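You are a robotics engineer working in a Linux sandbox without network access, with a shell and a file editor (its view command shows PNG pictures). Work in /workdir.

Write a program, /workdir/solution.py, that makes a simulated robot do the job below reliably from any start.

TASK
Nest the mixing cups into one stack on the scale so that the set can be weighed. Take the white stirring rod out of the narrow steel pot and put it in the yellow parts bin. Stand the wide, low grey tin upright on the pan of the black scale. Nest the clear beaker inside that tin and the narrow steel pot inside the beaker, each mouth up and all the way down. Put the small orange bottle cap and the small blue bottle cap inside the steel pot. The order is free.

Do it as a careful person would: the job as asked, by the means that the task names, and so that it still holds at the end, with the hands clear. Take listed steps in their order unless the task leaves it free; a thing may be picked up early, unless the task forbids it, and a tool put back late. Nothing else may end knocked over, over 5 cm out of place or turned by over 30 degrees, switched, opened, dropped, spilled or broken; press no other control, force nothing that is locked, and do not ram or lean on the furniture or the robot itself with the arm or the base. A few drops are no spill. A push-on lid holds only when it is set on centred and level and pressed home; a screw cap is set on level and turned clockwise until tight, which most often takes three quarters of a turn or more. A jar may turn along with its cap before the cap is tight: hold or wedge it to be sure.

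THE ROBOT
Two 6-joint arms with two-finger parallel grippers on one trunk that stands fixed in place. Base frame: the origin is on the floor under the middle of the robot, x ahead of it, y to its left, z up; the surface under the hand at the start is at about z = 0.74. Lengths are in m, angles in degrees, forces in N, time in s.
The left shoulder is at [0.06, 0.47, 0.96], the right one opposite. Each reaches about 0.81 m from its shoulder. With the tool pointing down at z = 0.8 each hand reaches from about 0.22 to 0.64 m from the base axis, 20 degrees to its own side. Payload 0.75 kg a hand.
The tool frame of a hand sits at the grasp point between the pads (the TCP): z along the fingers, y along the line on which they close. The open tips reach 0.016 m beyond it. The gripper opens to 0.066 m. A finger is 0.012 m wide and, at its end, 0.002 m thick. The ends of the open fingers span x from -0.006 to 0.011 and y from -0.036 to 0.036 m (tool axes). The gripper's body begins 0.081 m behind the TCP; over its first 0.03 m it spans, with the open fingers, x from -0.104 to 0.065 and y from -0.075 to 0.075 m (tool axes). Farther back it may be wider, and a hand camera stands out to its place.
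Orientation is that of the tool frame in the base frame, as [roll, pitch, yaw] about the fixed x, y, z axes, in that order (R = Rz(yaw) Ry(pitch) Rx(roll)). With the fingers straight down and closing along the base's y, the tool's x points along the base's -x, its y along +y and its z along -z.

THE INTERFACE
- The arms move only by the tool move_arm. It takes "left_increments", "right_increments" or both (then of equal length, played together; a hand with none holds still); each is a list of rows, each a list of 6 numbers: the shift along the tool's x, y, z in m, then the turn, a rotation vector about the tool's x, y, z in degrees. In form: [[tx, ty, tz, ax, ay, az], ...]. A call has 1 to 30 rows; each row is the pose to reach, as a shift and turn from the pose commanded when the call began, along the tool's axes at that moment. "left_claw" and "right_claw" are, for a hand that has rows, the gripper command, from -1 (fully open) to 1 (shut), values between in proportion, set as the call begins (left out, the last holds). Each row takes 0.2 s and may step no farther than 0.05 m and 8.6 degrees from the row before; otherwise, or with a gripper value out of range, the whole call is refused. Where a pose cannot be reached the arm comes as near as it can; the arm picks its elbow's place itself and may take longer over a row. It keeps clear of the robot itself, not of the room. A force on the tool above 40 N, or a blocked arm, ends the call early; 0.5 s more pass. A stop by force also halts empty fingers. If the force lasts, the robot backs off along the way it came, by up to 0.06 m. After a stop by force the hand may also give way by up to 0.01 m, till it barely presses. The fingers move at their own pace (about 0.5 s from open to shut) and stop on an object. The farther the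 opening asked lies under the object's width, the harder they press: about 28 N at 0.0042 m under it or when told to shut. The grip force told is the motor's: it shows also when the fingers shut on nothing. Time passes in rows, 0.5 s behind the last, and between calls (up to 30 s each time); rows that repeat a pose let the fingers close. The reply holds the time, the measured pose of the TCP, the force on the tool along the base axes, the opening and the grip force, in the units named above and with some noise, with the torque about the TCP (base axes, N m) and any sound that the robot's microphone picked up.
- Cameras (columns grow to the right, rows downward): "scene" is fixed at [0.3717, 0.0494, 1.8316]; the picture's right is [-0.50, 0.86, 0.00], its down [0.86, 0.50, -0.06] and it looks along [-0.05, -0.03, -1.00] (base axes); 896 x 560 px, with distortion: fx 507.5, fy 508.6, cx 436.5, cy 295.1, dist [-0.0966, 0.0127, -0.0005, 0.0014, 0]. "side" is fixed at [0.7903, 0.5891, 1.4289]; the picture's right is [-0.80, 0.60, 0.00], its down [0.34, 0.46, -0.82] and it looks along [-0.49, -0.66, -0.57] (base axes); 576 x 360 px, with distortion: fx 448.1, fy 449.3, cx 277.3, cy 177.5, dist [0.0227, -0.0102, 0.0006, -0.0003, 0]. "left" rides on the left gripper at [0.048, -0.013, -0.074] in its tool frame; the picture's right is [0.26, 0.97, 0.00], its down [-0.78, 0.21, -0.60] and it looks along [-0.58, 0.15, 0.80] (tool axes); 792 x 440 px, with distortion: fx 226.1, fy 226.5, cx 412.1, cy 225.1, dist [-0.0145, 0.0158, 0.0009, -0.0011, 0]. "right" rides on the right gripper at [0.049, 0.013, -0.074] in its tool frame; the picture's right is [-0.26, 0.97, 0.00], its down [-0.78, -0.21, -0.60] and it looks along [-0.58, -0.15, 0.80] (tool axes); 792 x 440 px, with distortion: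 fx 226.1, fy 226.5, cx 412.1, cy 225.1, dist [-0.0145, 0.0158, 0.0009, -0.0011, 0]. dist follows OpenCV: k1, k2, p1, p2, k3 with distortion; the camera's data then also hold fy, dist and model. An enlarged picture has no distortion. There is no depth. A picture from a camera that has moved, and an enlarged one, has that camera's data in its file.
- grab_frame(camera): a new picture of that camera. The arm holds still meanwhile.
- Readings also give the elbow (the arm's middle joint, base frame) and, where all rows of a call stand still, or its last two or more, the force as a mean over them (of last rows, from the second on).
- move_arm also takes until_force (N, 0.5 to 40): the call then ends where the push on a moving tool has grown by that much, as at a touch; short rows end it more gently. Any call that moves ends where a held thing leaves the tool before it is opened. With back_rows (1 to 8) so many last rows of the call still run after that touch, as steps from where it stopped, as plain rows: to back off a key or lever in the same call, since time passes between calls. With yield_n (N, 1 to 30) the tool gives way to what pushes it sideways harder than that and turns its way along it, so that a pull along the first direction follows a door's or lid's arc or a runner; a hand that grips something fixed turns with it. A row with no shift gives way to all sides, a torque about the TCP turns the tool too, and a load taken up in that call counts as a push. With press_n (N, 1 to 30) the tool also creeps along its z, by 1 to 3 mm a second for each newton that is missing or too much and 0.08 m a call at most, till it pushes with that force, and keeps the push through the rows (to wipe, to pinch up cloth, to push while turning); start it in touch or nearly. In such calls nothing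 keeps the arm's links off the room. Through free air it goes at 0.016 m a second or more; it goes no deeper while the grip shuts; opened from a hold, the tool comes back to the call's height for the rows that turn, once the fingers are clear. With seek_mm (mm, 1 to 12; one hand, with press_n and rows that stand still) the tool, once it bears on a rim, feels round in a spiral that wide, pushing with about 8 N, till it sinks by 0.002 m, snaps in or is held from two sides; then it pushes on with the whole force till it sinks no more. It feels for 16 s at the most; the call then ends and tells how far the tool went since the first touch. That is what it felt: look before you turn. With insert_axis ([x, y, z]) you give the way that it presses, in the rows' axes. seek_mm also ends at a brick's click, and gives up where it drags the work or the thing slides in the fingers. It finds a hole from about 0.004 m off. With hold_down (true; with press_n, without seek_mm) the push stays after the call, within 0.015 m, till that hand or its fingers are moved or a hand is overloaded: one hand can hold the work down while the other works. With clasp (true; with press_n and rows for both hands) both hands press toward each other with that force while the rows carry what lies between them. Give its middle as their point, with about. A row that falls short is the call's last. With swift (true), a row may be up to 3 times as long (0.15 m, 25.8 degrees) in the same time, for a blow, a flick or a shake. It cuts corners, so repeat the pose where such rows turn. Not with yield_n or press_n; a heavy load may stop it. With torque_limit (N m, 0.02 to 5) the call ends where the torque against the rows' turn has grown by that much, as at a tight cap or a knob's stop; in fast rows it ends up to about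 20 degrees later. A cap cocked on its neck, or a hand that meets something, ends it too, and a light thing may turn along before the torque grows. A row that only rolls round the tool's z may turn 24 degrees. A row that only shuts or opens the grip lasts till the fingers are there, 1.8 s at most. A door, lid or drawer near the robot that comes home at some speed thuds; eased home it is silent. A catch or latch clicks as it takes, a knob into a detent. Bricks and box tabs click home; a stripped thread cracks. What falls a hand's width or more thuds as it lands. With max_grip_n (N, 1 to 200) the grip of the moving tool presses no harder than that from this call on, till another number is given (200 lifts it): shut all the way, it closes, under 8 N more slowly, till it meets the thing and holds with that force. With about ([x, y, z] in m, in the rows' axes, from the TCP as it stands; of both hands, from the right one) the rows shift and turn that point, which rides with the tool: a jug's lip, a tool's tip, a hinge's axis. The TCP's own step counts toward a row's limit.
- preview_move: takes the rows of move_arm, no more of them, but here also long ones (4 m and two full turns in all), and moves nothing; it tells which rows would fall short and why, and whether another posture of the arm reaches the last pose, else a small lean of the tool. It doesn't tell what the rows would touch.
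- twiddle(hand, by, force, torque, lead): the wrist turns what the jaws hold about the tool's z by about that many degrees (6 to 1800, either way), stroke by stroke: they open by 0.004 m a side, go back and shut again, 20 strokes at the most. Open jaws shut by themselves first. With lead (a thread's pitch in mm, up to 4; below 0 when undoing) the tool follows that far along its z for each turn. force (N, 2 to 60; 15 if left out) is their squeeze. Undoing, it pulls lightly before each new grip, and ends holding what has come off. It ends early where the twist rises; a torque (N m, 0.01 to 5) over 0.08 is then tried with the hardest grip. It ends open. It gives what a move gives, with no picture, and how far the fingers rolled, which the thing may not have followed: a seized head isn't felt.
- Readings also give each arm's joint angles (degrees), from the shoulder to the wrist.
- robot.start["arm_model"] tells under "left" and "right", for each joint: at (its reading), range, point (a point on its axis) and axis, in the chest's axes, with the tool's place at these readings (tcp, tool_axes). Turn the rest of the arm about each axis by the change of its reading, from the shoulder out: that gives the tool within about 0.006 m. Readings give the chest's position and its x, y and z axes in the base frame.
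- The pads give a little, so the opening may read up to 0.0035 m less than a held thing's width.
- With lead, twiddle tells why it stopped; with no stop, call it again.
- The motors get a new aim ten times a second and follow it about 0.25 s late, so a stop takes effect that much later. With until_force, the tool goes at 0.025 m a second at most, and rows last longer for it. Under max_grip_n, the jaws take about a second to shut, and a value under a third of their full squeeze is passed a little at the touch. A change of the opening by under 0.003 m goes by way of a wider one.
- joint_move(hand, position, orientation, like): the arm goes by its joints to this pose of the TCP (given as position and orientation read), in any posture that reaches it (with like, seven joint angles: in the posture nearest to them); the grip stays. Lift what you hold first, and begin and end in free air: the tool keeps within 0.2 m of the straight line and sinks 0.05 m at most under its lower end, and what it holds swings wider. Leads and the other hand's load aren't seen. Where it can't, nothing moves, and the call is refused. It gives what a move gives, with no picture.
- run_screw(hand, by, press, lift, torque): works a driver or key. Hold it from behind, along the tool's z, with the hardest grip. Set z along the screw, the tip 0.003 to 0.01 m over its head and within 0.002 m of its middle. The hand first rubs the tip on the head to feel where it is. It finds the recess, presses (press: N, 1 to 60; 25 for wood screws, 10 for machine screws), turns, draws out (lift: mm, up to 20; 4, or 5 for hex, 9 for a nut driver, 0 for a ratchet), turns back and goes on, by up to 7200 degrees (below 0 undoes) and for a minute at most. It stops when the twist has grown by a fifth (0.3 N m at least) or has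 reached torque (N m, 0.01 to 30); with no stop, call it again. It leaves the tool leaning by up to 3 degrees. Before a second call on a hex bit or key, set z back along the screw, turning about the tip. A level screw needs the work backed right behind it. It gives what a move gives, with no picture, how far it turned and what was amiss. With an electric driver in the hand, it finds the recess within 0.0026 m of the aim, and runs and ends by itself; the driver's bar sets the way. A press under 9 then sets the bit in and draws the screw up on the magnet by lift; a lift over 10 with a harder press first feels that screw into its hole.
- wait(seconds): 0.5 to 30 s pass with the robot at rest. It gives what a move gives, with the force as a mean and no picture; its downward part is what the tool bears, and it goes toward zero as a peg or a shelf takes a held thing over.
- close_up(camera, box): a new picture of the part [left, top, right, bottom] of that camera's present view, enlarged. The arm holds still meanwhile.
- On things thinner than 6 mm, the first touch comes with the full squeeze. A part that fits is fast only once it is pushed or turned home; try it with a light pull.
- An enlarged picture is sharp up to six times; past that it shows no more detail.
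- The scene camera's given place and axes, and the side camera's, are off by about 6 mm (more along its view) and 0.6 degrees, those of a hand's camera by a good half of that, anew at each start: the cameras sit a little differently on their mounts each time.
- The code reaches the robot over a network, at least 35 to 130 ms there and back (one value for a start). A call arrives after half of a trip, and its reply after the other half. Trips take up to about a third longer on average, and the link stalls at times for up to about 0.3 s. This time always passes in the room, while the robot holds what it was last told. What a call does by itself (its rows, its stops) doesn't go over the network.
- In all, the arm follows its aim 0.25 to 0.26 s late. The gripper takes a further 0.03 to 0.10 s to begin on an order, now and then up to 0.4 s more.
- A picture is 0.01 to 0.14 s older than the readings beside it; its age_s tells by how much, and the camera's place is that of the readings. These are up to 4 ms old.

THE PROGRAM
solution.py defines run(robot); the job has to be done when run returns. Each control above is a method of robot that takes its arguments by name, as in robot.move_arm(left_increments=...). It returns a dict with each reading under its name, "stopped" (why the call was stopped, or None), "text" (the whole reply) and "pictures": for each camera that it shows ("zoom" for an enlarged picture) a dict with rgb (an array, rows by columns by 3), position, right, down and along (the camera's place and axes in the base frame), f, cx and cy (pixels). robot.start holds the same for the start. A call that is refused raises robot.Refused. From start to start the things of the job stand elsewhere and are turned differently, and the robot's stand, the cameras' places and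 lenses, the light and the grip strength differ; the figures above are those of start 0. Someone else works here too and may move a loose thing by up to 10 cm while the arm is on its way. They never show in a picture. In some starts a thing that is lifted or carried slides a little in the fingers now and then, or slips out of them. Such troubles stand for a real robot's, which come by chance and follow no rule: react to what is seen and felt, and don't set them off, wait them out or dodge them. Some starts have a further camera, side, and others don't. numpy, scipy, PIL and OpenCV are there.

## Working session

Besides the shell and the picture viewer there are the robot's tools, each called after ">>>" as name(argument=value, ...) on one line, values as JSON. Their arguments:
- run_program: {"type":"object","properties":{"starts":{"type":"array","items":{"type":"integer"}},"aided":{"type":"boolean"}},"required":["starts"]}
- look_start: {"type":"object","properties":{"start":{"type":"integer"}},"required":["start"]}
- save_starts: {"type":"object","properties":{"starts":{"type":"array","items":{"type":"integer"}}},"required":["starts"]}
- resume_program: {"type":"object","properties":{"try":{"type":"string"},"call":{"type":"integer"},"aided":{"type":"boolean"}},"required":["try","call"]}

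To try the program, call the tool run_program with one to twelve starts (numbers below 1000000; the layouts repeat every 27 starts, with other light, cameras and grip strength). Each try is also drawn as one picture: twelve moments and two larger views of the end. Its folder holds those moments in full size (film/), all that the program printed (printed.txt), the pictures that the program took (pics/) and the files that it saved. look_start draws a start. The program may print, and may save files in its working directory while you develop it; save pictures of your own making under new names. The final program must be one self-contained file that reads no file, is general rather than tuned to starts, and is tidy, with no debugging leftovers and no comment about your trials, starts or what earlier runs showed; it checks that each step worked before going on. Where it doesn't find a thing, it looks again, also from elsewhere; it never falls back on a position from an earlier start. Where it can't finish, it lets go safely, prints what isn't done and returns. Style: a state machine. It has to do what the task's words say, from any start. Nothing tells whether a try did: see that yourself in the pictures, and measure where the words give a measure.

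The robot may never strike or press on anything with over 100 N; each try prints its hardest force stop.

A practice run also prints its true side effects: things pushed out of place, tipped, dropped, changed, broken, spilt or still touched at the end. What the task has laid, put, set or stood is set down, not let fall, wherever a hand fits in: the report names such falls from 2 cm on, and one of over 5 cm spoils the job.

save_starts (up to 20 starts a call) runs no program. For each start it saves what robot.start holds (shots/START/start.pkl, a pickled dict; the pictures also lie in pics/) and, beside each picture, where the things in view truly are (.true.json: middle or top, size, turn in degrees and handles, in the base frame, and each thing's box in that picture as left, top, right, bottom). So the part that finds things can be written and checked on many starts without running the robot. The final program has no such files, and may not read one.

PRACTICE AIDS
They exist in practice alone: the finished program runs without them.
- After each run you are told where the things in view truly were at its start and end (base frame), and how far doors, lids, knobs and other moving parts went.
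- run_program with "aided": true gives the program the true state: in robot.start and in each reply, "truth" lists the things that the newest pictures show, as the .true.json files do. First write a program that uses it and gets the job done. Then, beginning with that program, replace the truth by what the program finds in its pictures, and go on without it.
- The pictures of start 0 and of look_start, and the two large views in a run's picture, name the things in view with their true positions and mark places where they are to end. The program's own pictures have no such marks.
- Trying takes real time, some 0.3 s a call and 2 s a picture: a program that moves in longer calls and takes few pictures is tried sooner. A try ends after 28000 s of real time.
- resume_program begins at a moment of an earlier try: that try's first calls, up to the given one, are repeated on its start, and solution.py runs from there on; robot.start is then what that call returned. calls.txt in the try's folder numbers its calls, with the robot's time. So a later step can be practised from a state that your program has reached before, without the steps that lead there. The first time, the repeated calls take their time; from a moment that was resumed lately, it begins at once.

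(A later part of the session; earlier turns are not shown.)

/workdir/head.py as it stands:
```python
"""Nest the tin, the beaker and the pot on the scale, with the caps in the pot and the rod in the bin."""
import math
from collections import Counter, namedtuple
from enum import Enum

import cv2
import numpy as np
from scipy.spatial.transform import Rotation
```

```bash
cd /workdir && ls && wc -l *.py | tail -60 && cat build.py && cat dev.py
```

```text
__pycache__
build.py
dev.py
dv.py
e_all.py
e_floor.py
e_hold.py
e_hold2.py
e_hold3.py
e_hold4.py
e_hold5.py
e_hold6.py
e_jam.py
e_pinch.py
e_yaw.py
ed1.py
ex.py
head.py
job.py
kin.py
ld.py
lib.py
mont.py
nests.pkl
old
pics
plan.py
resume.txt
runs
shots
solution.py
start0
t1.py
t10.py
t11.py
t12.py
t13.py
t14.py
t15.py
t16.py
t17.py
t18.py
t19.py
t2.py
t20.py
t21.py
t22.py
t23.py
t24.py
t25.py
t26.py
t27.py
t28.py
t29.py
t3.py
t30.py
t31.py
t32.py
t33.py
t34.py
t35.py
t36.py
t37.py
t4.py
t5.py
t6.py
t7.py
t8.py
t9.py
tab.py
tab2.py
things.py
v
vis.py
    27 e_hold2.py
    27 e_hold3.py
    27 e_hold4.py
    33 e_hold5.py
    29 e_hold6.py
    22 e_jam.py
    39 e_pinch.py
    25 e_yaw.py
     7 ed1.py
    77 ex.py
     8 head.py
   360 job.py
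   334 kin.py
    16 ld.py
    67 lib.py
    11 mont.py
   313 plan.py
  1937 solution.py
    16 t1.py
    26 t10.py
    15 t11.py
    27 t12.py
     5 t13.py
    17 t14.py
    14 t15.py
    19 t16.py
    13 t17.py
    27 t18.py
    14 t19.py
    20 t2.py
    15 t20.py
    17 t21.py
    18 t22.py
     7 t23.py
    26 t24.py
    14 t25.py
    29 t26.py
    10 t27.py
     7 t28.py
    30 t29.py
    44 t3.py
    19 t30.py
    14 t31.py
     8 t32.py
    32 t33.py
    15 t34.py
    12 t35.py
    10 t36.py
    17 t37.py
    21 t4.py
    12 t5.py
    13 t6.py
    20 t7.py
    30 t8.py
     9 t9.py
    14 tab.py
    12 tab2.py
   424 things.py
   398 vis.py
  5113 total
import re,sys
head=open('head.py').read(); body=[]
for f in ('vis','kin','things','plan','job'):
    t=open(f+'.py').read()
    body.append(re.sub(r'^(from \S+ import .*|import .*)\n','',t,flags=re.M).strip('\n'))
s=head+'\n'+'\n\n\n'.join(body)+'\n'
if 'final' not in sys.argv:
    s+='\n\n'+open('dev.py').read()
    for extra in sys.argv[1:]: s+='\n'+open(extra).read()
open('solution.py','w').write(s); compile(s,'solution.py','exec'); print(len(s.split('\n')),'lines')
# ---- development hooks (not part of the final program)
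import pickle, time, traceback, sys as _sys
np.set_printoptions(suppress=True, precision=1, linewidth=220)
_log = open('log.txt', 'w'); _D = dict(n=0, job=None, truth={}, pic=0, calls=0)
def note(*a): print(*a, file=_log, flush=True)
_T0 = time.time()
_names = {id(v): k for k, v in SHAPES.items()}
_call0 = Link.call
def _call(self, name, **a):
    r = _call0(self, name, **a); _D['calls'] += 1
    if r.get('pictures'): _D['pic'] = _D['calls']
    for t in r.get('truth') or []:
        _D['truth'][t['name'] + ('' if t['name'] != 'lid' else str([x for x in r['truth'] if x['name'] == 'lid'].index(t)))] = dict(t, call=_D['calls'])
    if name == 'preview_move' and 'body' in r['text']: note('  pv #%d' % _D['calls'], r['text'][:150])
    if name == 'move_arm':
        t = r['text']
        if r['stopped'] or 'short' in t or 'sound' in t or 'heard' in t:
            h = _D['job'] and _D['job'].hand
            if h: note('  !! stretch %.3f F %s tip %s goal %s' % (h.stretch(h.tip, h.read_axes), h.value('ft_force'), h.tip * 1000, h.goal[0] * 1000))
            note('  !! #%d' % _D['calls'], r['stopped'], '|', ' '.join(x for x in t.split('\n') if not x.startswith(('left_', 'right_', 'chest', 't:')))[:300])
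    return r
Link.call = _call
_locate0 = locate
def locate(view, shape, prior, shift, lean=0.0, yaw=0.0):
    f = _locate0(view, shape, prior, shift, lean, yaw); _D['n'] += 1
    who = _sys._getframe(1).f_code.co_name; nm = _names.get(id(shape), type(shape).__name__)
    note('   L%03d #%d %s %s off %s lean %s sup %.2f seen %.2f' % (_D['n'], _D['pic'], who, nm, (f.centre - prior.centre) * 1000, np.degrees((f.axis - prior.axis)[:2]), f.support, f.seen))
    im = (255 * (view.rgb / 255.) ** .75).astype(np.uint8)
    cv2.drawContours(im, cv2.findContours(view.hidden, cv2.RETR_LIST, cv2.CHAIN_APPROX_NONE)[0], -1, (0, 120, 255), 1)
    u = outline(view, shape, f)[1]
    for q in u[view.shows(u)]: cv2.circle(im, tuple((q * 16).round().astype(int)), 20, (255, 0, 0), -1, cv2.LINE_AA, 4)
    cv2.imwrite('L%03d.jpg' % _D['n'], im[..., ::-1])
    d = {k: x for k, x in view.__dict__.items() if k not in ('_cache', 'rgb', 'hidden')}
    pickle.dump(dict(view=d, rgb=cv2.imencode('.png', view.rgb)[1], hidden=cv2.imencode('.png', view.hidden)[1], name=nm, who=who, offset=getattr(shape, 'shift', None),
                     prior=(prior.centre, prior.axes), found=(f.centre, f.axes), args=(shift, lean, yaw)), open('L%03d.pkl' % _D['n'], 'wb'))
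    return f
_TR = {'tin': 'scrap tin', 'beaker': 'lab beaker', 'pot': 'stirrer pot', 'rod': 'stirring rod', 'scale': 'bench scale pan', 'bin': 'repair kit bin'}
def _true(n):
    t = _D['truth'].get(_TR.get(n))
    if not t: return None
    c = np.array(t.get('centre') or t['top'], float)
    if n == 'beaker': a = math.radians(t['yaw']); c[:2] += .002 * np.array([math.cos(a), math.sin(a)])
    return c, t.get('tilt'), t.get('foot_top_z')
_sink0 = Hand.sink
def _sink(self, depth):
    j = _D['job']; t = j.transfer; s = ''
    if t and j.load and _D['truth'] and t.host and _true(t.name) and _true(t.host):
        _call(j.link, 'grab_frame', camera=self.name)
        p = j.held_pose(); a, b = _true(t.name), _true(t.host)
        s = 'EST mid %s TRUE mid %s tilt %s z %s' % ((p.centre - p.axis * HEIGHT[t.name] / 2 - j.bench.at[t.host].centre)[:2] * 1000, (a[0] - b[0])[:2] * 1000, a[1], a[2]) + ' EST foot z %.4f' % (p.centre[2] - HEIGHT[t.name])
    before = self.tip; lag = _sink0(self, depth)
    note('   sink #%d %.1f lag %.1f side %s F %s w %.4f' % (_D['calls'], depth * 1000, lag * 1000, (self.tip - before)[:2] * 1000, self.value('ft_force'), self.opening), s)
    return lag
Hand.sink = _sink
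def _rise():
    a, b = _true('pot'), _true('beaker')
    return ' TRUE rise %.1f tilts %s %s' % ((a[0][2] + .04 - b[0][2] - .0478) * 1000, a[1], b[1]) if a and b else ''
_bd0 = Hand.bear_down
def _bd(self, force, lowest):
    j = _D['job']; rim = j.bench.at['beaker'].centre; z = []; n0 = Hand.nudge; a = self.tip; t0 = j.link.reading['t']; b0 = _D['truth'] and _true('beaker')[0]
    def nud(s, shift):
        z.append('%.1f/%.0f/%.0f' % ((s.tip[2] - rim[2]) * 1000, (s.tip[2] - s.goal[0][2]) * 1000, s.value('ft_force')[2])); _D['side'] = (s.tip - a)[:2] * 1000; _D['F'] = s.value('ft_force')
        if _D['truth'] and len(z) % 4 == 1:
            _call(j.link, 'grab_frame', camera=s.name); b = _true('beaker'); z[-1] += '{%s t%s rd%s}' % ((b[0][:2] - b0[:2]) * 1000, b[1], _D['side'])
        return n0(s, shift)
    Hand.nudge = nud
    try: r = _bd0(self, force, lowest)
    finally:
        Hand.nudge = n0
        if _D['truth']: _call(j.link, 'grab_frame', camera=self.name)
        note('   bear #%d %.0f s from %s z/lead/F' % (_D['calls'], j.link.reading['t'] - t0, (a - rim) * 1000), ' '.join(z), 'side', _D['side'], 'F', _D['F'], 'w %.4f' % self.opening, _rise())
    return r
Hand.bear_down = _bd
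_fit0 = Bench.fit
def _fit(self, view, name, shift, lean):
    f = _fit0(self, view, name, shift, lean)
    if self.is_nest(name): note('   gauge %.1f off %s sup %.2f' % (self.rise * 1000, (f.centre - self.at[name].centre) * 1000, f.support), _rise())
    return f
Bench.fit = _fit
_grip0 = Hand.grip
def _grip(self, opening, force=200):
    _grip0(self, opening, force)
    if opening == 0 and (force == 200 or self.opening > .0005): note('   shut #%d w %.4f Fg %.1f tip %s' % (_D['calls'], self.opening, self.value('gripper_force'), (self.tip - _D['job'].transfer.source.centre) * 1000))
Hand.grip = _grip
_mv0 = Hand.move
def _mv(self, place, axes=None, pace=0.03, within=None, rounds=4):
    t0 = Hand.travel; e = []
    def tr(s, *a, **k): t0(s, *a, **k); e.append(str((s.tip - s.goal[0]) * 1000))
    Hand.travel = tr
    try: _mv0(self, place, axes, pace, within, rounds)
    finally: Hand.travel = t0
    if len(e) > 2: note('   mv', *e, 'q', np.degrees(self.joints()[3:]))
Hand.move = _mv
_cp0 = coloured_part
def coloured_part(view, name, white, pose, radius):
    r = _cp0(view, name, white, pose, radius)
    if radius > 0.02:
        note('   peer #%d %s %.2f' % (_D['pic'], name, r))
    return r
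def run(robot):
    if robot.start['t'] < 0.5:
        pickle.dump(robot.start, open('start.pkl', 'wb')); return Job(robot).run()
    folder, *extra = open('/workdir/resume.txt').read().split('\n')
    st = dict(pickle.load(open('/workdir/runs/%s/start.pkl' % folder, 'rb')))
    class R:
        start = st
        def __getattr__(s, n): return getattr(robot, n)
    job = Job(R()); job.link.reading = robot.wait(seconds=0.5)
    for h in job.hands: h.aim = h.joints() + h.softness(h.joints())[0]; h.goal = h.tip, h.read_axes
    exec('\n'.join(extra), dict(globals(), job=job)); job.run()
def _wrap(name):
    f = getattr(Job, name)
    def g(self):
        _D['job'] = self; h = self.hand
        note('%s #%d t=%.0f real %.0f' % (name.upper(), _D['calls'], self.link.reading['t'], time.time() - _T0), *(('w %.4f' % h.opening, 'tip', h.tip * 1000, 'bias', h.bias * 1000, 'skew', np.degrees(rotvec_of(h.skew))) if self.transfer else ()))
        try: r = f(self)
        except Exception as e:
            note('  XX', type(e).__name__, e)
            if not isinstance(e, (Setback, Blocked)): note(traceback.format_exc())
            raise
        if name == 'survey': note('  AT', ' '.join('%s %s' % (k, np.round(p.centre * 1000)) for k, p in self.bench.at.items()), 'missing', self.bench.missing())
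        if name == 'plan' and self.transfer:
            t = self.transfer; note('  ==>', t.key, 'host', getattr(t, 'host', None), 'tilt %.0f cost %.1f' % (t.tilt, t.cost()), getattr(t, 'target', 0) * 1000)
        if name in ('grasp', 'align'): note('  load', self.load.centre * 1000, 'lean', np.degrees(self.held_pose().axis[:2]), 'w', h.opening)
        return r
    setattr(Job, name, g)
for _s in State:
    if _s is not State.FINISH: _wrap(_s.name.lower())
```

```bash
cd /workdir && cat job.py
```

```text
from plan import *

State = Enum("State", "SURVEY PLAN APPROACH GRASP CARRY ALIGN LOWER RELEASE PRESS SEAT RECOVER FINISH")
PARKS = ((0.27, 0.39, 1.08), (0.2, 0.6, 1.12))
LOOKOUT = (0.3, 0.2, 1.06)
SPREAD = 0.044  # the opening at which both fingers bear on the inside of the pot's rim

# How far from its known pose a hand's camera may see a thing: sideways, in height, and in lean.
Leeway = namedtuple("Leeway", "side height lean")
FIRST, USUAL, CARRIED = Leeway(0.035, 0.02, 7), Leeway(0.02, 0.008, 4), Leeway(0.014, 0.007, 4)
GAUGED, NEAR, TRACKED = Leeway(0.02, 0.005, 4), Leeway(0.008, 0.005, 3), Leeway(0.006, 0.002, 0)


class Setback(Exception):
    """A step did not work."""


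class Job:
    """The state machine. Each state does its step, checks it and names the next state."""

    def __init__(self, robot):
        self.link = Link(robot)
        self.hands = [Hand(self.link, "left"), Hand(self.link, "right")]
        self.bench = Bench()
        self.planner = Planner(self.bench, self.hands)
        self.corrections = {hand: [] for hand in self.hands}
        self.transfer = self.hand = self.load = None
        self.trail, self.setbacks, self.searches = [], 0, Counter()

    def run(self):
        for hand in self.hands:
            self.park(hand)
            hand.calibrate()
        state = State.SURVEY
        while state is not State.FINISH:
            try:
                state = getattr(self, state.name.lower())()
            except (Setback, Blocked, self.link.robot.Refused) as trouble:
                print(f"{state.name.lower()}: {trouble}")
                self.setbacks += 1
                state = State.RECOVER if self.setbacks < 30 else State.FINISH
        self.finish()

    # Looking

    def fixed_camera(self, name):
        def look(points=None):
            view = self.link.picture(name, None if points is None else self.link.lens[name].project(points))
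            for hand in self.hands:
                for hull in hand.hulls():
                    view.hide(hull)
            return view
        return look

    def other_cameras(self):
        """Further views of the bench: with the arms elsewhere, from the side, and from each hand."""
        for hand in self.hands:
            self.park(hand, PARKS[1])
        yield self.fixed_camera("scene")
        if "side" in self.link.lens:
            yield self.fixed_camera("side")
        for hand in self.hands:
            self.park(hand)
            self.park(hand, LOOKOUT)
            yield hand.look
            self.park(hand)

    def held_pose(self):
        return Pose(self.hand.tip + self.hand.axes @ self.load.centre, self.hand.axes @ self.load.axes)

    def hold(self, pose):
        self.load = Pose(self.hand.axes.T @ (pose.centre - self.hand.tip), self.hand.axes.T @ pose.axes)

    def sight(self, name, leeway):
        """Find a standing thing with the working hand's camera and set the hand right by it."""
        bench, known = self.bench, self.bench.at[name]
        view = self.hand.look(bench.around(bench.shape(name), known, min(leeway.side, 0.02) + 0.004))
        if self.load:
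            view.hide(self.held_pose().points(SHAPES[self.transfer.name].corners), 8)
        found = bench.fit(view, name, [leeway.side, leeway.side, leeway.height], leeway.lean * (name in VESSELS))
        if found.support > 0.5 and found.seen > 0.15:
            self.hand.anchor(view, found, known)
        elif leeway is not TRACKED or found.seen > 0.4:
            raise Setback(f"the {name} is not where it was seen")

    def gauge_pot(self):
        """Go and see how far the pot's rim stands over the beaker's."""
        self.hand.move(*self.transfer.look_pose(), within=0.003)
        self.sight("beaker", GAUGED)
        return self.bench.rise

    def check_grip(self):
        low, high = self.transfer.grip.widths
        if not low < self.hand.opening < high:
            raise Setback(f"the {self.transfer.name} is not held as it should be")

    def measure_load(self):
        """See how the vessel hangs in the fingers now."""
        self.check_grip()
        name, host, guess = self.transfer.name, self.transfer.host, self.held_pose()
        if name in VESSELS:
            shape = self.bench.shape(name)
            view = self.hand.look(self.bench.around(shape, guess, 0.015))
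            if host in VESSELS:
                view.hide_loop(self.bench.at[host].points(SHAPES[host].rim), 0.006)
            found = best_of([polish(view, shape, guess, guess, [0.0005] * 3, 0.5), locate(view, shape, guess, [0.005] * 3, 7)])
            if found.support < 0.65:
                found = best_of([found, locate(view, shape, guess, [0.012] * 3, 18)])
            if found.support < 0.45:
                raise Setback(f"the {name} is not to be made out in the fingers")
            self.hold(found)
            if angle_between(found.axis, UP) > 14 or (found.centre - self.hand.tip) @ found.axis < 0.004:
                raise Setback(f"the {name} has slid in the fingers")

    # Moving

    def park(self, hand, place=PARKS[0]):
        """Rise clear of the things and go where the cameras see the bench."""
        place = np.array(place) * [1, 1 if hand.name == "left" else -1, 1] + hand.bias
        hand.travel([(ceiling(hand, *hand.goal), hand.goal[1]), (place, hand.posture(place, 0))], 0.04)

    def come_to(self, pose, name):
        """Come down to a pose that has a thing in view, and make sure that the thing has stayed in its place."""
        hand, earlier, before = self.hand, self.corrections[self.hand], self.hand.bias
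        hand.travel([(ceiling(hand, *pose), pose[1]), pose], 0.04)
        self.sight(name, USUAL if earlier else FIRST)
        if earlier and np.linalg.norm(hand.bias - before) > 0.014 and not self.planner.failures[self.planner.goal]:
            raise Setback(f"the {name} seems to have been moved")
        earlier.append(np.r_[hand.bias, rotvec_of(hand.skew)])

    def upright_at(self, top):
        """The tool's pose that holds the load upright, or as nearly so as the arm can, with its foot under a place."""
        hand, height, tip = self.hand, HEIGHT[self.transfer.name], top
        for _ in range(4):
            axes = self.transfer.attitude(tip)
            axes = hand.eased(tip, swing(axes @ hand.skew @ self.load.axis, UP) @ axes)
            tip = top - height * UP - axes @ hand.skew @ (self.load.centre - height * self.load.axis)
        return tip, axes

    def carry_through(self, stops):
        self.trail += [(tip - self.hand.bias, axes) for tip, axes in stops]
        self.hand.travel(stops, 0.02)
        self.check_grip()

    def touch_down(self, gap):
        """Sink until the load bears on what lies about `gap` under it."""
        name = self.transfer.name
        if not any(self.hand.sink(depth) > 0.003 for depth in (gap + 0.005, 0.005, 0.005, 0.005)):
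            raise Setback(f"nothing bears the {name}")
        if self.held_pose().centre[2] > self.transfer.target[2] + 0.012:
            raise Setback(f"the {name} does not go all the way down")

    def withdraw(self, opening):
        """Loosen the fingers and rise straight out of what they were at."""
        self.hand.grip(opening)
        self.load, above = None, self.hand.tip + 0.04 * UP
        self.hand.move(above, self.hand.eased(above, self.hand.goal[1]), pace=0.012)

    def leave(self):
        self.transfer = None
        for hand in self.hands:
            self.park(hand)
        return State.SURVEY

    # States

    def survey(self):
        self.bench.survey(self.fixed_camera("scene"), afresh=True)
        self.searches.update(self.bench.missing())
        if any(self.searches[name] < 4 for name in self.bench.missing()):
            for camera in self.other_cameras():
                self.bench.survey(camera, afresh=False)
                if not self.bench.missing():
                    break
            for hand in self.hands:
                self.park(hand)
        return State.PLAN

    def plan(self):
        borrowed = [np.r_[seen[:3], 0, 0, 0] for seen in sum(self.corrections.values(), [])] or [np.zeros(6)]
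        for hand in self.hands:
            usual = np.median(self.corrections[hand] or borrowed, 0)
            hand.rebase(usual[:3], turn(usual[3:]))
        self.transfer = self.planner.next() if self.setbacks < 24 else None
        if not self.transfer:
            return State.FINISH
        self.hand = self.transfer.hand
        return State.PRESS if isinstance(self.transfer, Push) else State.APPROACH

    def approach(self):
        hand, transfer = self.hand, self.transfer
        mark = "pot" if transfer.name == "rod" and transfer.leans else transfer.name
        hand.grip(transfer.grip.opening)
        self.come_to(transfer.look_pose(), mark)
        hand.move(*transfer.near_pose(), within=0.002)
        if mark == transfer.name:
            self.sight(mark, NEAR)
        return State.GRASP

    def grasp(self):
        hand, transfer = self.hand, self.transfer
        hand.move(*transfer.pick_pose(), pace=0.01, within=0.0015)
        self.hold(transfer.source)
        self.trail = [(hand.goal[0] - hand.bias, hand.goal[1])]
        hand.grip(0)
        self.check_grip()
        if transfer.name == "rod":
            self.carry_through([transfer.lifted_pose()])
        else:
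            self.carry_through([(hand.goal[0] + LIFT * UP, hand.goal[1])])
            self.measure_load()
        return State.CARRY

    def carry(self):
        hand, transfer = self.hand, self.transfer
        if transfer.name == "rod":
            over = transfer.lay_pose(0.155)
            self.carry_through([(np.r_[hand.goal[0][:2], max(hand.goal[0][2], over[0][2] + 0.04)], hand.goal[1]),
                                (over[0] + 0.04 * UP, over[1]), over])
        else:
            way = transfer.route(transfer.source.centre + LIFT * UP, transfer.stations()[0])
            self.carry_through([self.upright_at(top) for top in way])
        return State.ALIGN

    def align(self):
        """Check on the host. A vessel is measured from beside it, then followed while the load moves over its mouth."""
        transfer = self.transfer
        if transfer.host in ("scale", "bin") and self.bench.has_moved(self.fixed_camera("scene")(), transfer.host):
            raise Setback(f"the {transfer.host} is not where it was seen")
        self.measure_load()
        if transfer.host in VESSELS:
            self.sight(transfer.host, CARRIED)
            for station in transfer.stations()[1:]:
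                self.carry_through([self.upright_at(station)])
                self.measure_load()
                self.sight(transfer.host, TRACKED)
        return State.LOWER

    def lower(self):
        hand, transfer = self.hand, self.transfer
        if transfer.name == "rod":
            hand.move(*transfer.lay_pose(0.008), pace=0.02)
            hand.sink(0.008)
        elif transfer.host in VESSELS:
            self.enter_mouth()
            depth = self.held_pose().centre[2] - transfer.target[2]
            if transfer.name in CAPS:
                hand.sink(depth)
            elif any(hand.sink((depth - 0.008) / 4) > 0.007 for _ in range(4)):
                raise Setback(f"the {transfer.name} sticks in the {transfer.host}")
            else:
                self.touch_down(0.008)
        else:
            hand.move(*self.upright_at(transfer.hover()), pace=0.015, within=0.003)
            self.touch_down(HOVER)
        self.check_grip()
        return State.RELEASE

    def enter_mouth(self):
        """Bring the load's foot into the host's mouth; where it meets the rim, lift it and try a little aside."""
        hand, transfer = self.hand, self.transfer
        steps = about_up(hand.heading(transfer.target))[:, :2] * 0.003
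        for aside in ((0, 0), (1, 0), (-1, 0), (0, 1), (0, -1), (2, 0), (-2, 0), (1, 1), (1, -1), (-1, 1), (-1, -1)):
            tip, axes = self.upright_at(transfer.hover() + steps @ aside)
            hand.move(tip, axes, pace=0.01, within=0.001)
            if hand.sink(HOVER + 0.01) < 0.005:
                return
            hand.move(tip + 0.004 * UP, axes, pace=0.01)
            self.measure_load()
        raise Setback(f"the {transfer.name} does not go into the {transfer.host}")

    def release(self):
        bench, transfer = self.bench, self.transfer
        self.withdraw(transfer.grip.release)
        if transfer.name != "rod":
            bench.relocate(transfer.name, transfer.target)
        if transfer.name in CAPS and transfer.host:
            view = self.hand.look()
            bench.peer_into_pot(view, bench_white(view), transfer.name)
        return self.leave()

    def press(self):
        """The pot is a close fit and slides down only under a steady push: spread fingers bear inside its rim."""
        bench, hand, push = self.bench, self.hand, self.transfer
        hand.grip(SPREAD)
        self.come_to(push.middle_pose(0.065, 0.015 + 0.001 * push.tilt), "beaker")
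        if bench.rise > -0.003:
            hand.move(*push.middle_pose(max(bench.rise, 0) + 0.015), within=0.002)
            self.sight("beaker", NEAR)
            hand.move(*push.middle_pose(bench.rise - 0.002), pace=0.01, within=0.0015)
            hand.bear_down(22, push.target[2] - 0.024)
        self.withdraw(push.grip.opening)
        if self.gauge_pot() > -0.002:
            raise Setback("the pot does not slide down the beaker")
        return State.SEAT

    def seat(self):
        """With the beaker's wall loosely between the fingers, the inner one pushes the pot's rim the rest of the way."""
        bench, hand, push = self.bench, self.hand, self.transfer
        (thinnest, thickest), trim = push.grip.widths, 0.0
        for _ in range(5):
            hand.grip(push.grip.opening)
            hand.move(*push.near_pose(), within=0.002)
            self.sight("beaker", NEAR)
            tip, axes = push.pose(push.target + (bench.rise / 2 + trim) * UP)
            hand.creep_down(tip, axes)
            width = hand.pinch_lightly(push.grip.opening)
            if thinnest < width < thickest:
                offset, inward = push.target - hand.tip, unit((push.target - tip) * [1, 1, 0])
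                hand.bear_down(20, push.target[2] + HOME_RISE - 0.003, 0.0025 * inward, lambda: self.beaker_tips(offset))
            else:
                trim += 0.002 if width > thinnest else -0.002
            self.withdraw(push.grip.release if hand.opening > thinnest else 0)
            if self.gauge_pot() < HOME_RISE + 0.0025:
                bench.rise, bench.seated = HOME_RISE, True
                return self.leave()
        raise Setback("the pot is not all the way down")

    def beaker_tips(self, offset):
        """Whether the beaker, whose mouth lies at an offset from the fingertips, begins to lean under their push."""
        guess = Pose(np.r_[(self.hand.tip + offset)[:2], self.transfer.target[2]])
        found = locate(self.hand.look(self.bench.around(GLASS, guess, 0.015)), GLASS, guess, [0.005] * 3, 10)
        return found.support < 0.4 or angle_between(found.axis, UP) > 5

    def recover(self):
        """Put down what is still held and get out of the way."""
        transfer = self.transfer
        if transfer:
            self.planner.note_failure(transfer)
        if self.load:
            self.put_back()
        if self.load or isinstance(transfer, Push):
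            self.withdraw(transfer.grip.release)
        return self.leave()

    def put_back(self):
        """Take the load back over the way it came and down until it is borne; each failed call leaves less to try."""
        hand, transfer, trail = self.hand, self.transfer, self.trail
        self.trail = None if not trail else []
        if trail is None or hand.opening < transfer.grip.widths[0]:
            return
        if len(trail) > 1:
            stops = [hand.goal] + [(tip + hand.bias, axes) for tip, axes in trail[:0:-1]]
            level = max(tip[2] for tip, _ in stops) + 0.01
            stops = [(np.r_[tip[:2], level], axes) for tip, axes in stops] + stops[-1:]
            hand.travel([(tip, hand.eased(tip, axes)) for tip, axes in stops], 0.02)
            self.measure_load()
            hand.move(*(self.upright_at(transfer.source.centre + HOVER * UP) if transfer.name != "rod" else transfer.pick_pose()),
                      pace=0.015)
        for _ in range(4 if trail else 30):
            if hand.sink(0.006) > 0.003:
                break

    def finish(self):
        undone = [f"the {name} is not in its place ({host})" for name, host in HOST.items() if not self.bench.is_done(name)]
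        print("Not done: " + "; ".join(undone) + "." if undone else "Done: the cups are nested on the scale.")


def run(robot):
    Job(robot).run()
```

```bash
cd /workdir && cat kin.py
```

```text
from vis import *
class Chain:
    """Kinematics of one arm, from the robot's own description of it."""

    def __init__(self, model, chest):
        used = [i for i, (low, high) in enumerate(model["range"]) if high > low]
        self.used = used
        self.rest = np.radians(model["at"])[used]
        self.limits = np.radians(model["range"])[used]
        self.points = np.array(model["point"])[used] + chest
        self.axes = unit(np.array(model["axis"])[used])
        self.tcp = np.array(model["tcp"]) + chest
        u, _, v = np.linalg.svd(np.array(model["tool_axes"]).T)
        self.tool = u @ v
        self.shoulder = self.points[1]

    def forward(self, joints):
        """The TCP's place and axes, the Jacobian there and the joints' places."""
        rotation, shift, points, axes = np.eye(3), np.zeros(3), [], []
        for point, axis, spin in zip(self.points, self.axes, turn(self.axes * (joints - self.rest)[:, None])):
            points.append(rotation @ point + shift)
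            axes.append(rotation @ axis)
            shift = shift + rotation @ (point - spin @ point)
            rotation = rotation @ spin
        place = rotation @ self.tcp + shift
        return place, rotation @ self.tool, np.c_[np.cross(axes, place - np.array(points)), axes].T, np.array(points)

    def outward(self, joints):
        """The level direction in which the arm reaches."""
        return turn(self.axes[0] * (joints[0] - self.rest[0])) @ unit(np.cross(self.axes[1], UP))

    def inverse(self, place, axes, joints):
        """Joint angles for a pose, from a guess nearby, and what is left of the way.

        A straight wrist leaves the forearm's roll open; it is then kept small.
        """
        unroll = np.diag([0, 0, 0, 3e-5, 0, 0])
        for _ in range(60):
            at, turned, jacobian, _ = self.forward(joints)
            miss = np.r_[place - at, 0.2 * rotvec_of(axes @ turned.T)]
            jacobian[3:] *= 0.2
            step = np.linalg.solve(jacobian.T @ jacobian + unroll + 3e-5 * np.eye(6), jacobian.T @ miss - unroll @ joints)
            if np.abs(step).max() < 2e-5:
                break
            joints = np.clip(joints + step * min(1, 0.4 / np.abs(step).max()), *self.limits.T)
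        return joints, float(np.linalg.norm(miss))


TIP = np.array([0.0025, 0.0, 0.016])
FULL_OPENING = 0.066
STIFFNESS = 700  # N for each m that the aim lies under the tips
STRETCH = 0.58  # with the wrist farther from the shoulder, the elbow is too straight to be steered
# The gripper's rail, motor and camera: their x and y spans and how far behind the fingertips they begin.
BODY = [((-0.036, 0.036), (-0.075, 0.075), 0.097), ((-0.104, -0.03), (-0.028, 0.028), 0.097),
        ((0.035, 0.066), (-0.03, 0.03), 0.082)]


def pointing(heading, tilt, roll=0.0):
    """Tool axes: fingers down, swung out by `tilt` degrees toward `heading`, then rolled about themselves."""
    return (about_up(heading) @ turn([0, -math.radians(tilt), 0]) @ np.diag([-1.0, 1, -1])
            @ about_up(math.radians(roll)))


class Blocked(Exception):
    """A move was stopped or fell short."""


class Hand:
    """One arm with its camera. Places are those of the point between the fingertips, in the scene's frame."""

    def __init__(self, link, name):
        self.link, self.name = link, name
        start = link.robot.start
        self.chain = Chain(start["arm_model"][name], np.array(start["chest position"]))
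        self.mount = self.read_axes.T @ View(start["pictures"][name]).axes
        self.eye_to_tip = np.array([-0.0455, 0.0125 if name == "left" else -0.0125, 0.092])
        self.bias, self.skew, self.grip_limit = np.zeros(3), np.eye(3), 200
        self.drift, self.way = np.zeros(6), np.zeros(6)
        self.aim = self.joints() + self.softness(self.joints())[0]
        self.goal = self.tip, self.read_axes

    def value(self, key):
        return self.link.reading[f"{self.name}_{key}"]

    @property
    def read_axes(self):
        return Rotation.from_euler("xyz", self.value("orientation"), degrees=True).as_matrix()

    @property
    def axes(self):
        return self.read_axes @ self.skew

    @property
    def tip(self):
        return np.array(self.value("position")) + self.read_axes @ TIP + self.bias

    @property
    def opening(self):
        return self.value("width")

    def joints(self):
        """The joints' angles, made finer with the reading of the tool's pose."""
        joints = np.radians(self.value("joint angles"))[self.chain.used]
        return self.chain.inverse(np.array(self.value("position")), self.read_axes, joints)[0]

    def hulls(self):
        """Convex pieces that together cover the arm and its gripper."""
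        _, _, _, points = self.chain.forward(self.joints())
        bones = [points[1], points[2], points[4], self.tip - self.bias - 0.11 * self.read_axes[:, 2]]
        cube = box_corners(*[(-0.04, 0.04)] * 3) + self.bias
        parts = [box_corners(xs, ys, (-back, -back - 0.045)) for xs, ys, back in BODY] + finger_hulls(self.opening)
        return ([np.vstack([a + cube, b + cube]) for a, b in zip(bones, bones[1:])]
                + [self.tip + part @ self.read_axes.T for part in parts])

    def stretch(self, place, axes):
        """How far the wrist is from the shoulder at a pose."""
        return np.linalg.norm(place - self.bias - axes @ (TIP + [0, 0, 0.2]) - self.chain.shoulder)

    def reach(self, places):
        """The level distance of places from the shoulder."""
        return np.linalg.norm((places - self.bias - self.chain.shoulder)[..., :2], axis=-1)

    def eased(self, place, axes):
        """Tool axes, swung out as far as it takes to reach a place."""
        swung = [turn(about_up(self.heading(place)) @ [0, -angle, 0]) @ axes for angle in np.radians(np.arange(0, 15, 0.5))]
        return next((option for option in swung if self.stretch(place, option) <= STRETCH), axes)

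    def heading(self, place):
        away = np.asarray(place) - self.bias - self.chain.shoulder
        return np.arctan2(away[..., 1], away[..., 0])

    def posture(self, place, tilt, roll=0.0):
        """Tool axes that lie in the arm's own plane."""
        return pointing(self.heading(place), tilt, roll)

    def solve(self, place, axes, guess):
        return self.chain.inverse(place - self.bias - axes @ TIP, axes, guess)

    def path(self, place, joints, stops, pace):
        """Joint angles row by row along straight lines through the stops; the tool turns along with the arm."""
        axes, rows = self.goal[1], []
        axes = about_up(self.heading(place) - self.heading(self.goal[0])) @ axes
        for end, end_axes in stops:
            first, last = about_up(-self.heading(place)) @ axes, about_up(-self.heading(end)) @ end_axes
            spin = rotvec_of(last @ first.T)
            total = np.degrees(np.linalg.norm(spin) + abs(self.heading(end) - self.heading(place)))
            count = max(1, math.ceil(max(np.linalg.norm(end - place) / pace, total / 6)))
            for part in np.arange(1, count + 1) / count:
                at = place + part * (end - place)
                joints, miss = self.solve(at, about_up(self.heading(at)) @ turn(part * spin) @ first, joints)
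                if miss > 0.006:
                    raise Blocked(f"the {self.name} arm does not reach {np.round(at, 3)}")
                rows.append(joints)
            place, axes = end, end_axes
        return rows

    def softness(self, joints):
        """How far each joint sags under the arm's weight, and how far its friction holds it back."""
        at, _, _, points = self.chain.forward(joints)
        elbow, wrist, tcp = (np.array([points[2], points[4], at]) - self.chain.shoulder) @ self.chain.outward(joints)
        load = 0.4 * elbow + 0.8 * wrist + 0.6 * tcp
        return (np.radians([0, -2.0 * load, 0, 0, -2.5 * (tcp - wrist), 0]),
                np.radians([0.12, 0.33 + load, 0.4, 0, 0.2, 0]))

    def travel(self, stops, pace, touching=False):
        """Move through the stops, leading each joint by its sag and its friction."""
        before, aims, aim = self.joints(), [], self.aim
        start = self.goal[0] if touching else self.tip
        last = self.solve(*self.goal, before)[0] if touching else before
        for joints in self.path(start, last, stops, pace):
            sag, play = self.softness(joints)
            going = np.abs(joints - last) > math.radians(0.04)
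            self.way = np.where(going, np.sign(joints - last), self.way)
            aim = np.where(going | (play == 0), joints + sag + self.drift + self.way * play, aim)
            last = np.where(going, joints, last)
            aims.append(aim)
        self.goal = stops[-1]
        while aims:
            self.ensure(self.send(aims))
        self.ensure("fell short" if np.linalg.norm(self.tip - self.goal[0]) > 0.035 else None)
        if not touching:
            now = self.joints()
            sag, play = self.softness(now)
            lead = self.aim - now - sag
            went = (now - before) * self.way > math.radians(0.12)
            self.drift = np.where(went, lead - self.way * play, np.clip(self.drift, lead - play, lead + play)) * (play > 0)

    def ensure(self, stopped):
        """After a stop, start afresh from where the arm is."""
        if stopped:
            self.goal, self.aim = (self.tip, self.read_axes), self.joints()
            self.way, self.drift = np.zeros(6), np.zeros(6)
            raise Blocked(f"the {self.name} arm stopped: {stopped}")

    @staticmethod
    def row(start, place, axes):
        """The shift and turn, along the tool's own axes, from one pose of the TCP to another."""
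        return np.r_[start[1].T @ (place - start[0]), np.degrees(rotvec_of(start[1].T @ axes))]

    def send(self, aims):
        """Play as many aims as one call takes and remove them from the list. Tells why the call stopped, if it did."""
        start, rows, last = self.chain.forward(self.aim), [], np.zeros(6)
        while aims and len(rows) < 26:
            self.aim = aims.pop(0)
            row = self.row(start, *self.chain.forward(self.aim)[:2])
            count = math.ceil(max(np.linalg.norm((row - last)[:3]) / 0.048, np.linalg.norm((row - last)[3:]) / 8.3, 0.1))
            rows += [(last + (row - last) * (k + 1) / count).tolist() for k in range(count)]
            last = row
        rows += rows[-1:] * min(2, 30 - len(rows))
        return self.link.call("move_arm", **{f"{self.name}_increments": rows})["stopped"]

    def move(self, place, axes=None, pace=0.03, within=None, rounds=4):
        """Go to a pose; with `within`, correct until the reading is that near."""
        place, axes = np.array(place, float), self.goal[1] if axes is None else axes
        for _ in range(rounds):
            self.travel([(place, axes)], pace)
            if within is None or np.linalg.norm(self.tip - place) < within:
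                break

    def sink(self, depth):
        """Go straight down, gently and yielding to what is in the way. Tells how far the hand stayed behind."""
        self.travel([(self.goal[0] - depth * UP, self.goal[1])], 0.005, touching=True)
        return self.tip[2] - self.goal[0][2]

    def nudge(self, shift):
        """Shift the aim alone: in touch, that changes the push without a jerk."""
        place, axes, _, _ = self.chain.forward(self.aim)
        self.goal = self.goal[0] + shift, self.goal[1]
        self.ensure(self.send([self.chain.inverse(place + shift, axes, self.aim)[0]]))

    def creep_down(self, place, axes):
        """Come down to a place without passing it: the last of the way by nudges, with the joints' friction all one way."""
        self.move(place + 0.006 * UP, axes, pace=0.005)
        for _ in range(16):
            way = place - self.tip
            if way[2] > -0.0006:
                break
            self.nudge(np.r_[0.3 * way[:2], max(0.7 * way[2], -0.003)])
        self.goal = self.tip, axes

    def bear_down(self, force, lowest, aside=0.0, alarm=lambda: False):
        """Push down with a force until the tips sink no more, pass a level or the alarm holds; then ease off.

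        The tips may settle sideways as the push sets in; from then on they are steered to that spot, shifted by `aside`.
        """
        spot, levels = self.tip, []
        for _ in range(90):
            if self.tip[2] < lowest or (len(levels) > 4 and levels[-5] - levels[-1] < 0.0005):
                break
            lead = self.tip[2] - self.goal[0][2]
            lacking = min((force - self.value("ft_force")[2]) / STIFFNESS, 2 * force / STIFFNESS - lead)
            if 0.004 < lead < 0.012:
                spot = spot + np.clip(self.tip - spot, -0.0007, 0.0007)
            self.nudge(np.r_[0.6 * (spot + aside * (lead > 0.006) - self.tip)[:2], -np.clip(lacking, -0.002, 0.005)])
            if lacking < 0.005:
                self.link.call("wait", seconds=7)
                levels.append(self.tip[2])
                if alarm():
                    break
        self.nudge(self.tip - self.goal[0])

    def grip(self, opening, force=200):
        claw = float(np.clip(1 - 2 * opening / FULL_OPENING, -1, 1))
        limit = {} if force == self.grip_limit else {"max_grip_n": force}
        self.link.call("move_arm", **{f"{self.name}_increments": [[0.0] * 6] * 2, f"{self.name}_claw": claw}, **limit)
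        self.grip_limit = force

    def pinch_lightly(self, opening):
        """Shut on a thin wall so that the fingers can slide along it; a touch that came too hard is made anew."""
        for _ in range(4):
            self.grip(opening)
            self.grip(0, force=3)
            if self.value("gripper_force") < 6.5 or self.opening < 0.001:
                break
        return self.opening

    def clears_robot(self, place, axes):
        """Whether the arm can take a pose without meeting the robot's own body."""
        row = self.row(self.chain.forward(self.aim), place - self.bias - axes @ TIP, axes)
        return "robot's body" not in self.link.call("preview_move", **{f"{self.name}_increments": [row.tolist()]})["text"]

    def aim_camera(self, view):
        view.axes = self.axes @ self.mount
        view.place = self.tip - self.axes @ self.eye_to_tip
        return view

    def look(self, points=None, masked=True):
        """A picture from the hand's camera, enlarged to some points of space if they are given."""
        lens = self.aim_camera(self.link.lens[self.name])
        view = self.aim_camera(self.link.picture(self.name, None if points is None else lens.project(points)))
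        for hull in finger_hulls(self.opening) if masked else ():
            view.hide(self.tip + hull @ self.axes.T)
        return view

    def calibrate(self):
        """Measure where the open fingers are in the hand's own camera."""
        around = np.array([[x, y, z] for x, z in ((0.015, 0.005), (-0.03, -0.03)) for y in (-0.045, 0.045)])
        view = self.look(self.tip + around @ self.axes.T, masked=False)
        found = locate(view, finger_wire(self.opening), Pose(self.tip, self.axes), [0.012] * 3)
        if found.support > 0.35:
            self.eye_to_tip = self.axes.T @ (found.centre - view.place)

    def anchor(self, view, found, known):
        """Correct the hand's place and lean so that a thing is seen at its known pose."""
        level, centre = swing(found.axis, known.axis), known.centre
        shift = centre - self.tip - level @ (found.centre - self.tip)
        self.rebase(self.bias + shift, self.read_axes.T @ level @ self.axes)
        self.aim_camera(view)

    def rebase(self, bias, skew):
        self.goal, self.bias, self.skew = (self.goal[0] + bias - self.bias, self.goal[1]), bias, skew


class Link:
    """The robot, with its latest reading."""

    def __init__(self, robot):
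        self.robot, self.reading = robot, robot.start
        self.lens = {name: View(picture) for name, picture in robot.start["pictures"].items()}

    def call(self, name, **arguments):
        reply = getattr(self.robot, name)(**arguments)
        if "left_position" in reply:
            self.reading = reply
        return reply

    def picture(self, camera, pixels=None):
        """A new picture, enlarged to the box around some pixels if they are given."""
        if pixels is None:
            return View(self.call("grab_frame", camera=camera)["pictures"][camera])
        size = np.array([self.lens[camera].width, self.lens[camera].height])
        low, high = np.clip(pixels.min(0), 0, size - 60), np.clip(pixels.max(0), 60, size)
        box = [int(v) for v in (*low, *np.maximum(high, low + 60))]
        return View(self.call("close_up", camera=camera, box=box)["pictures"]["zoom"])
```

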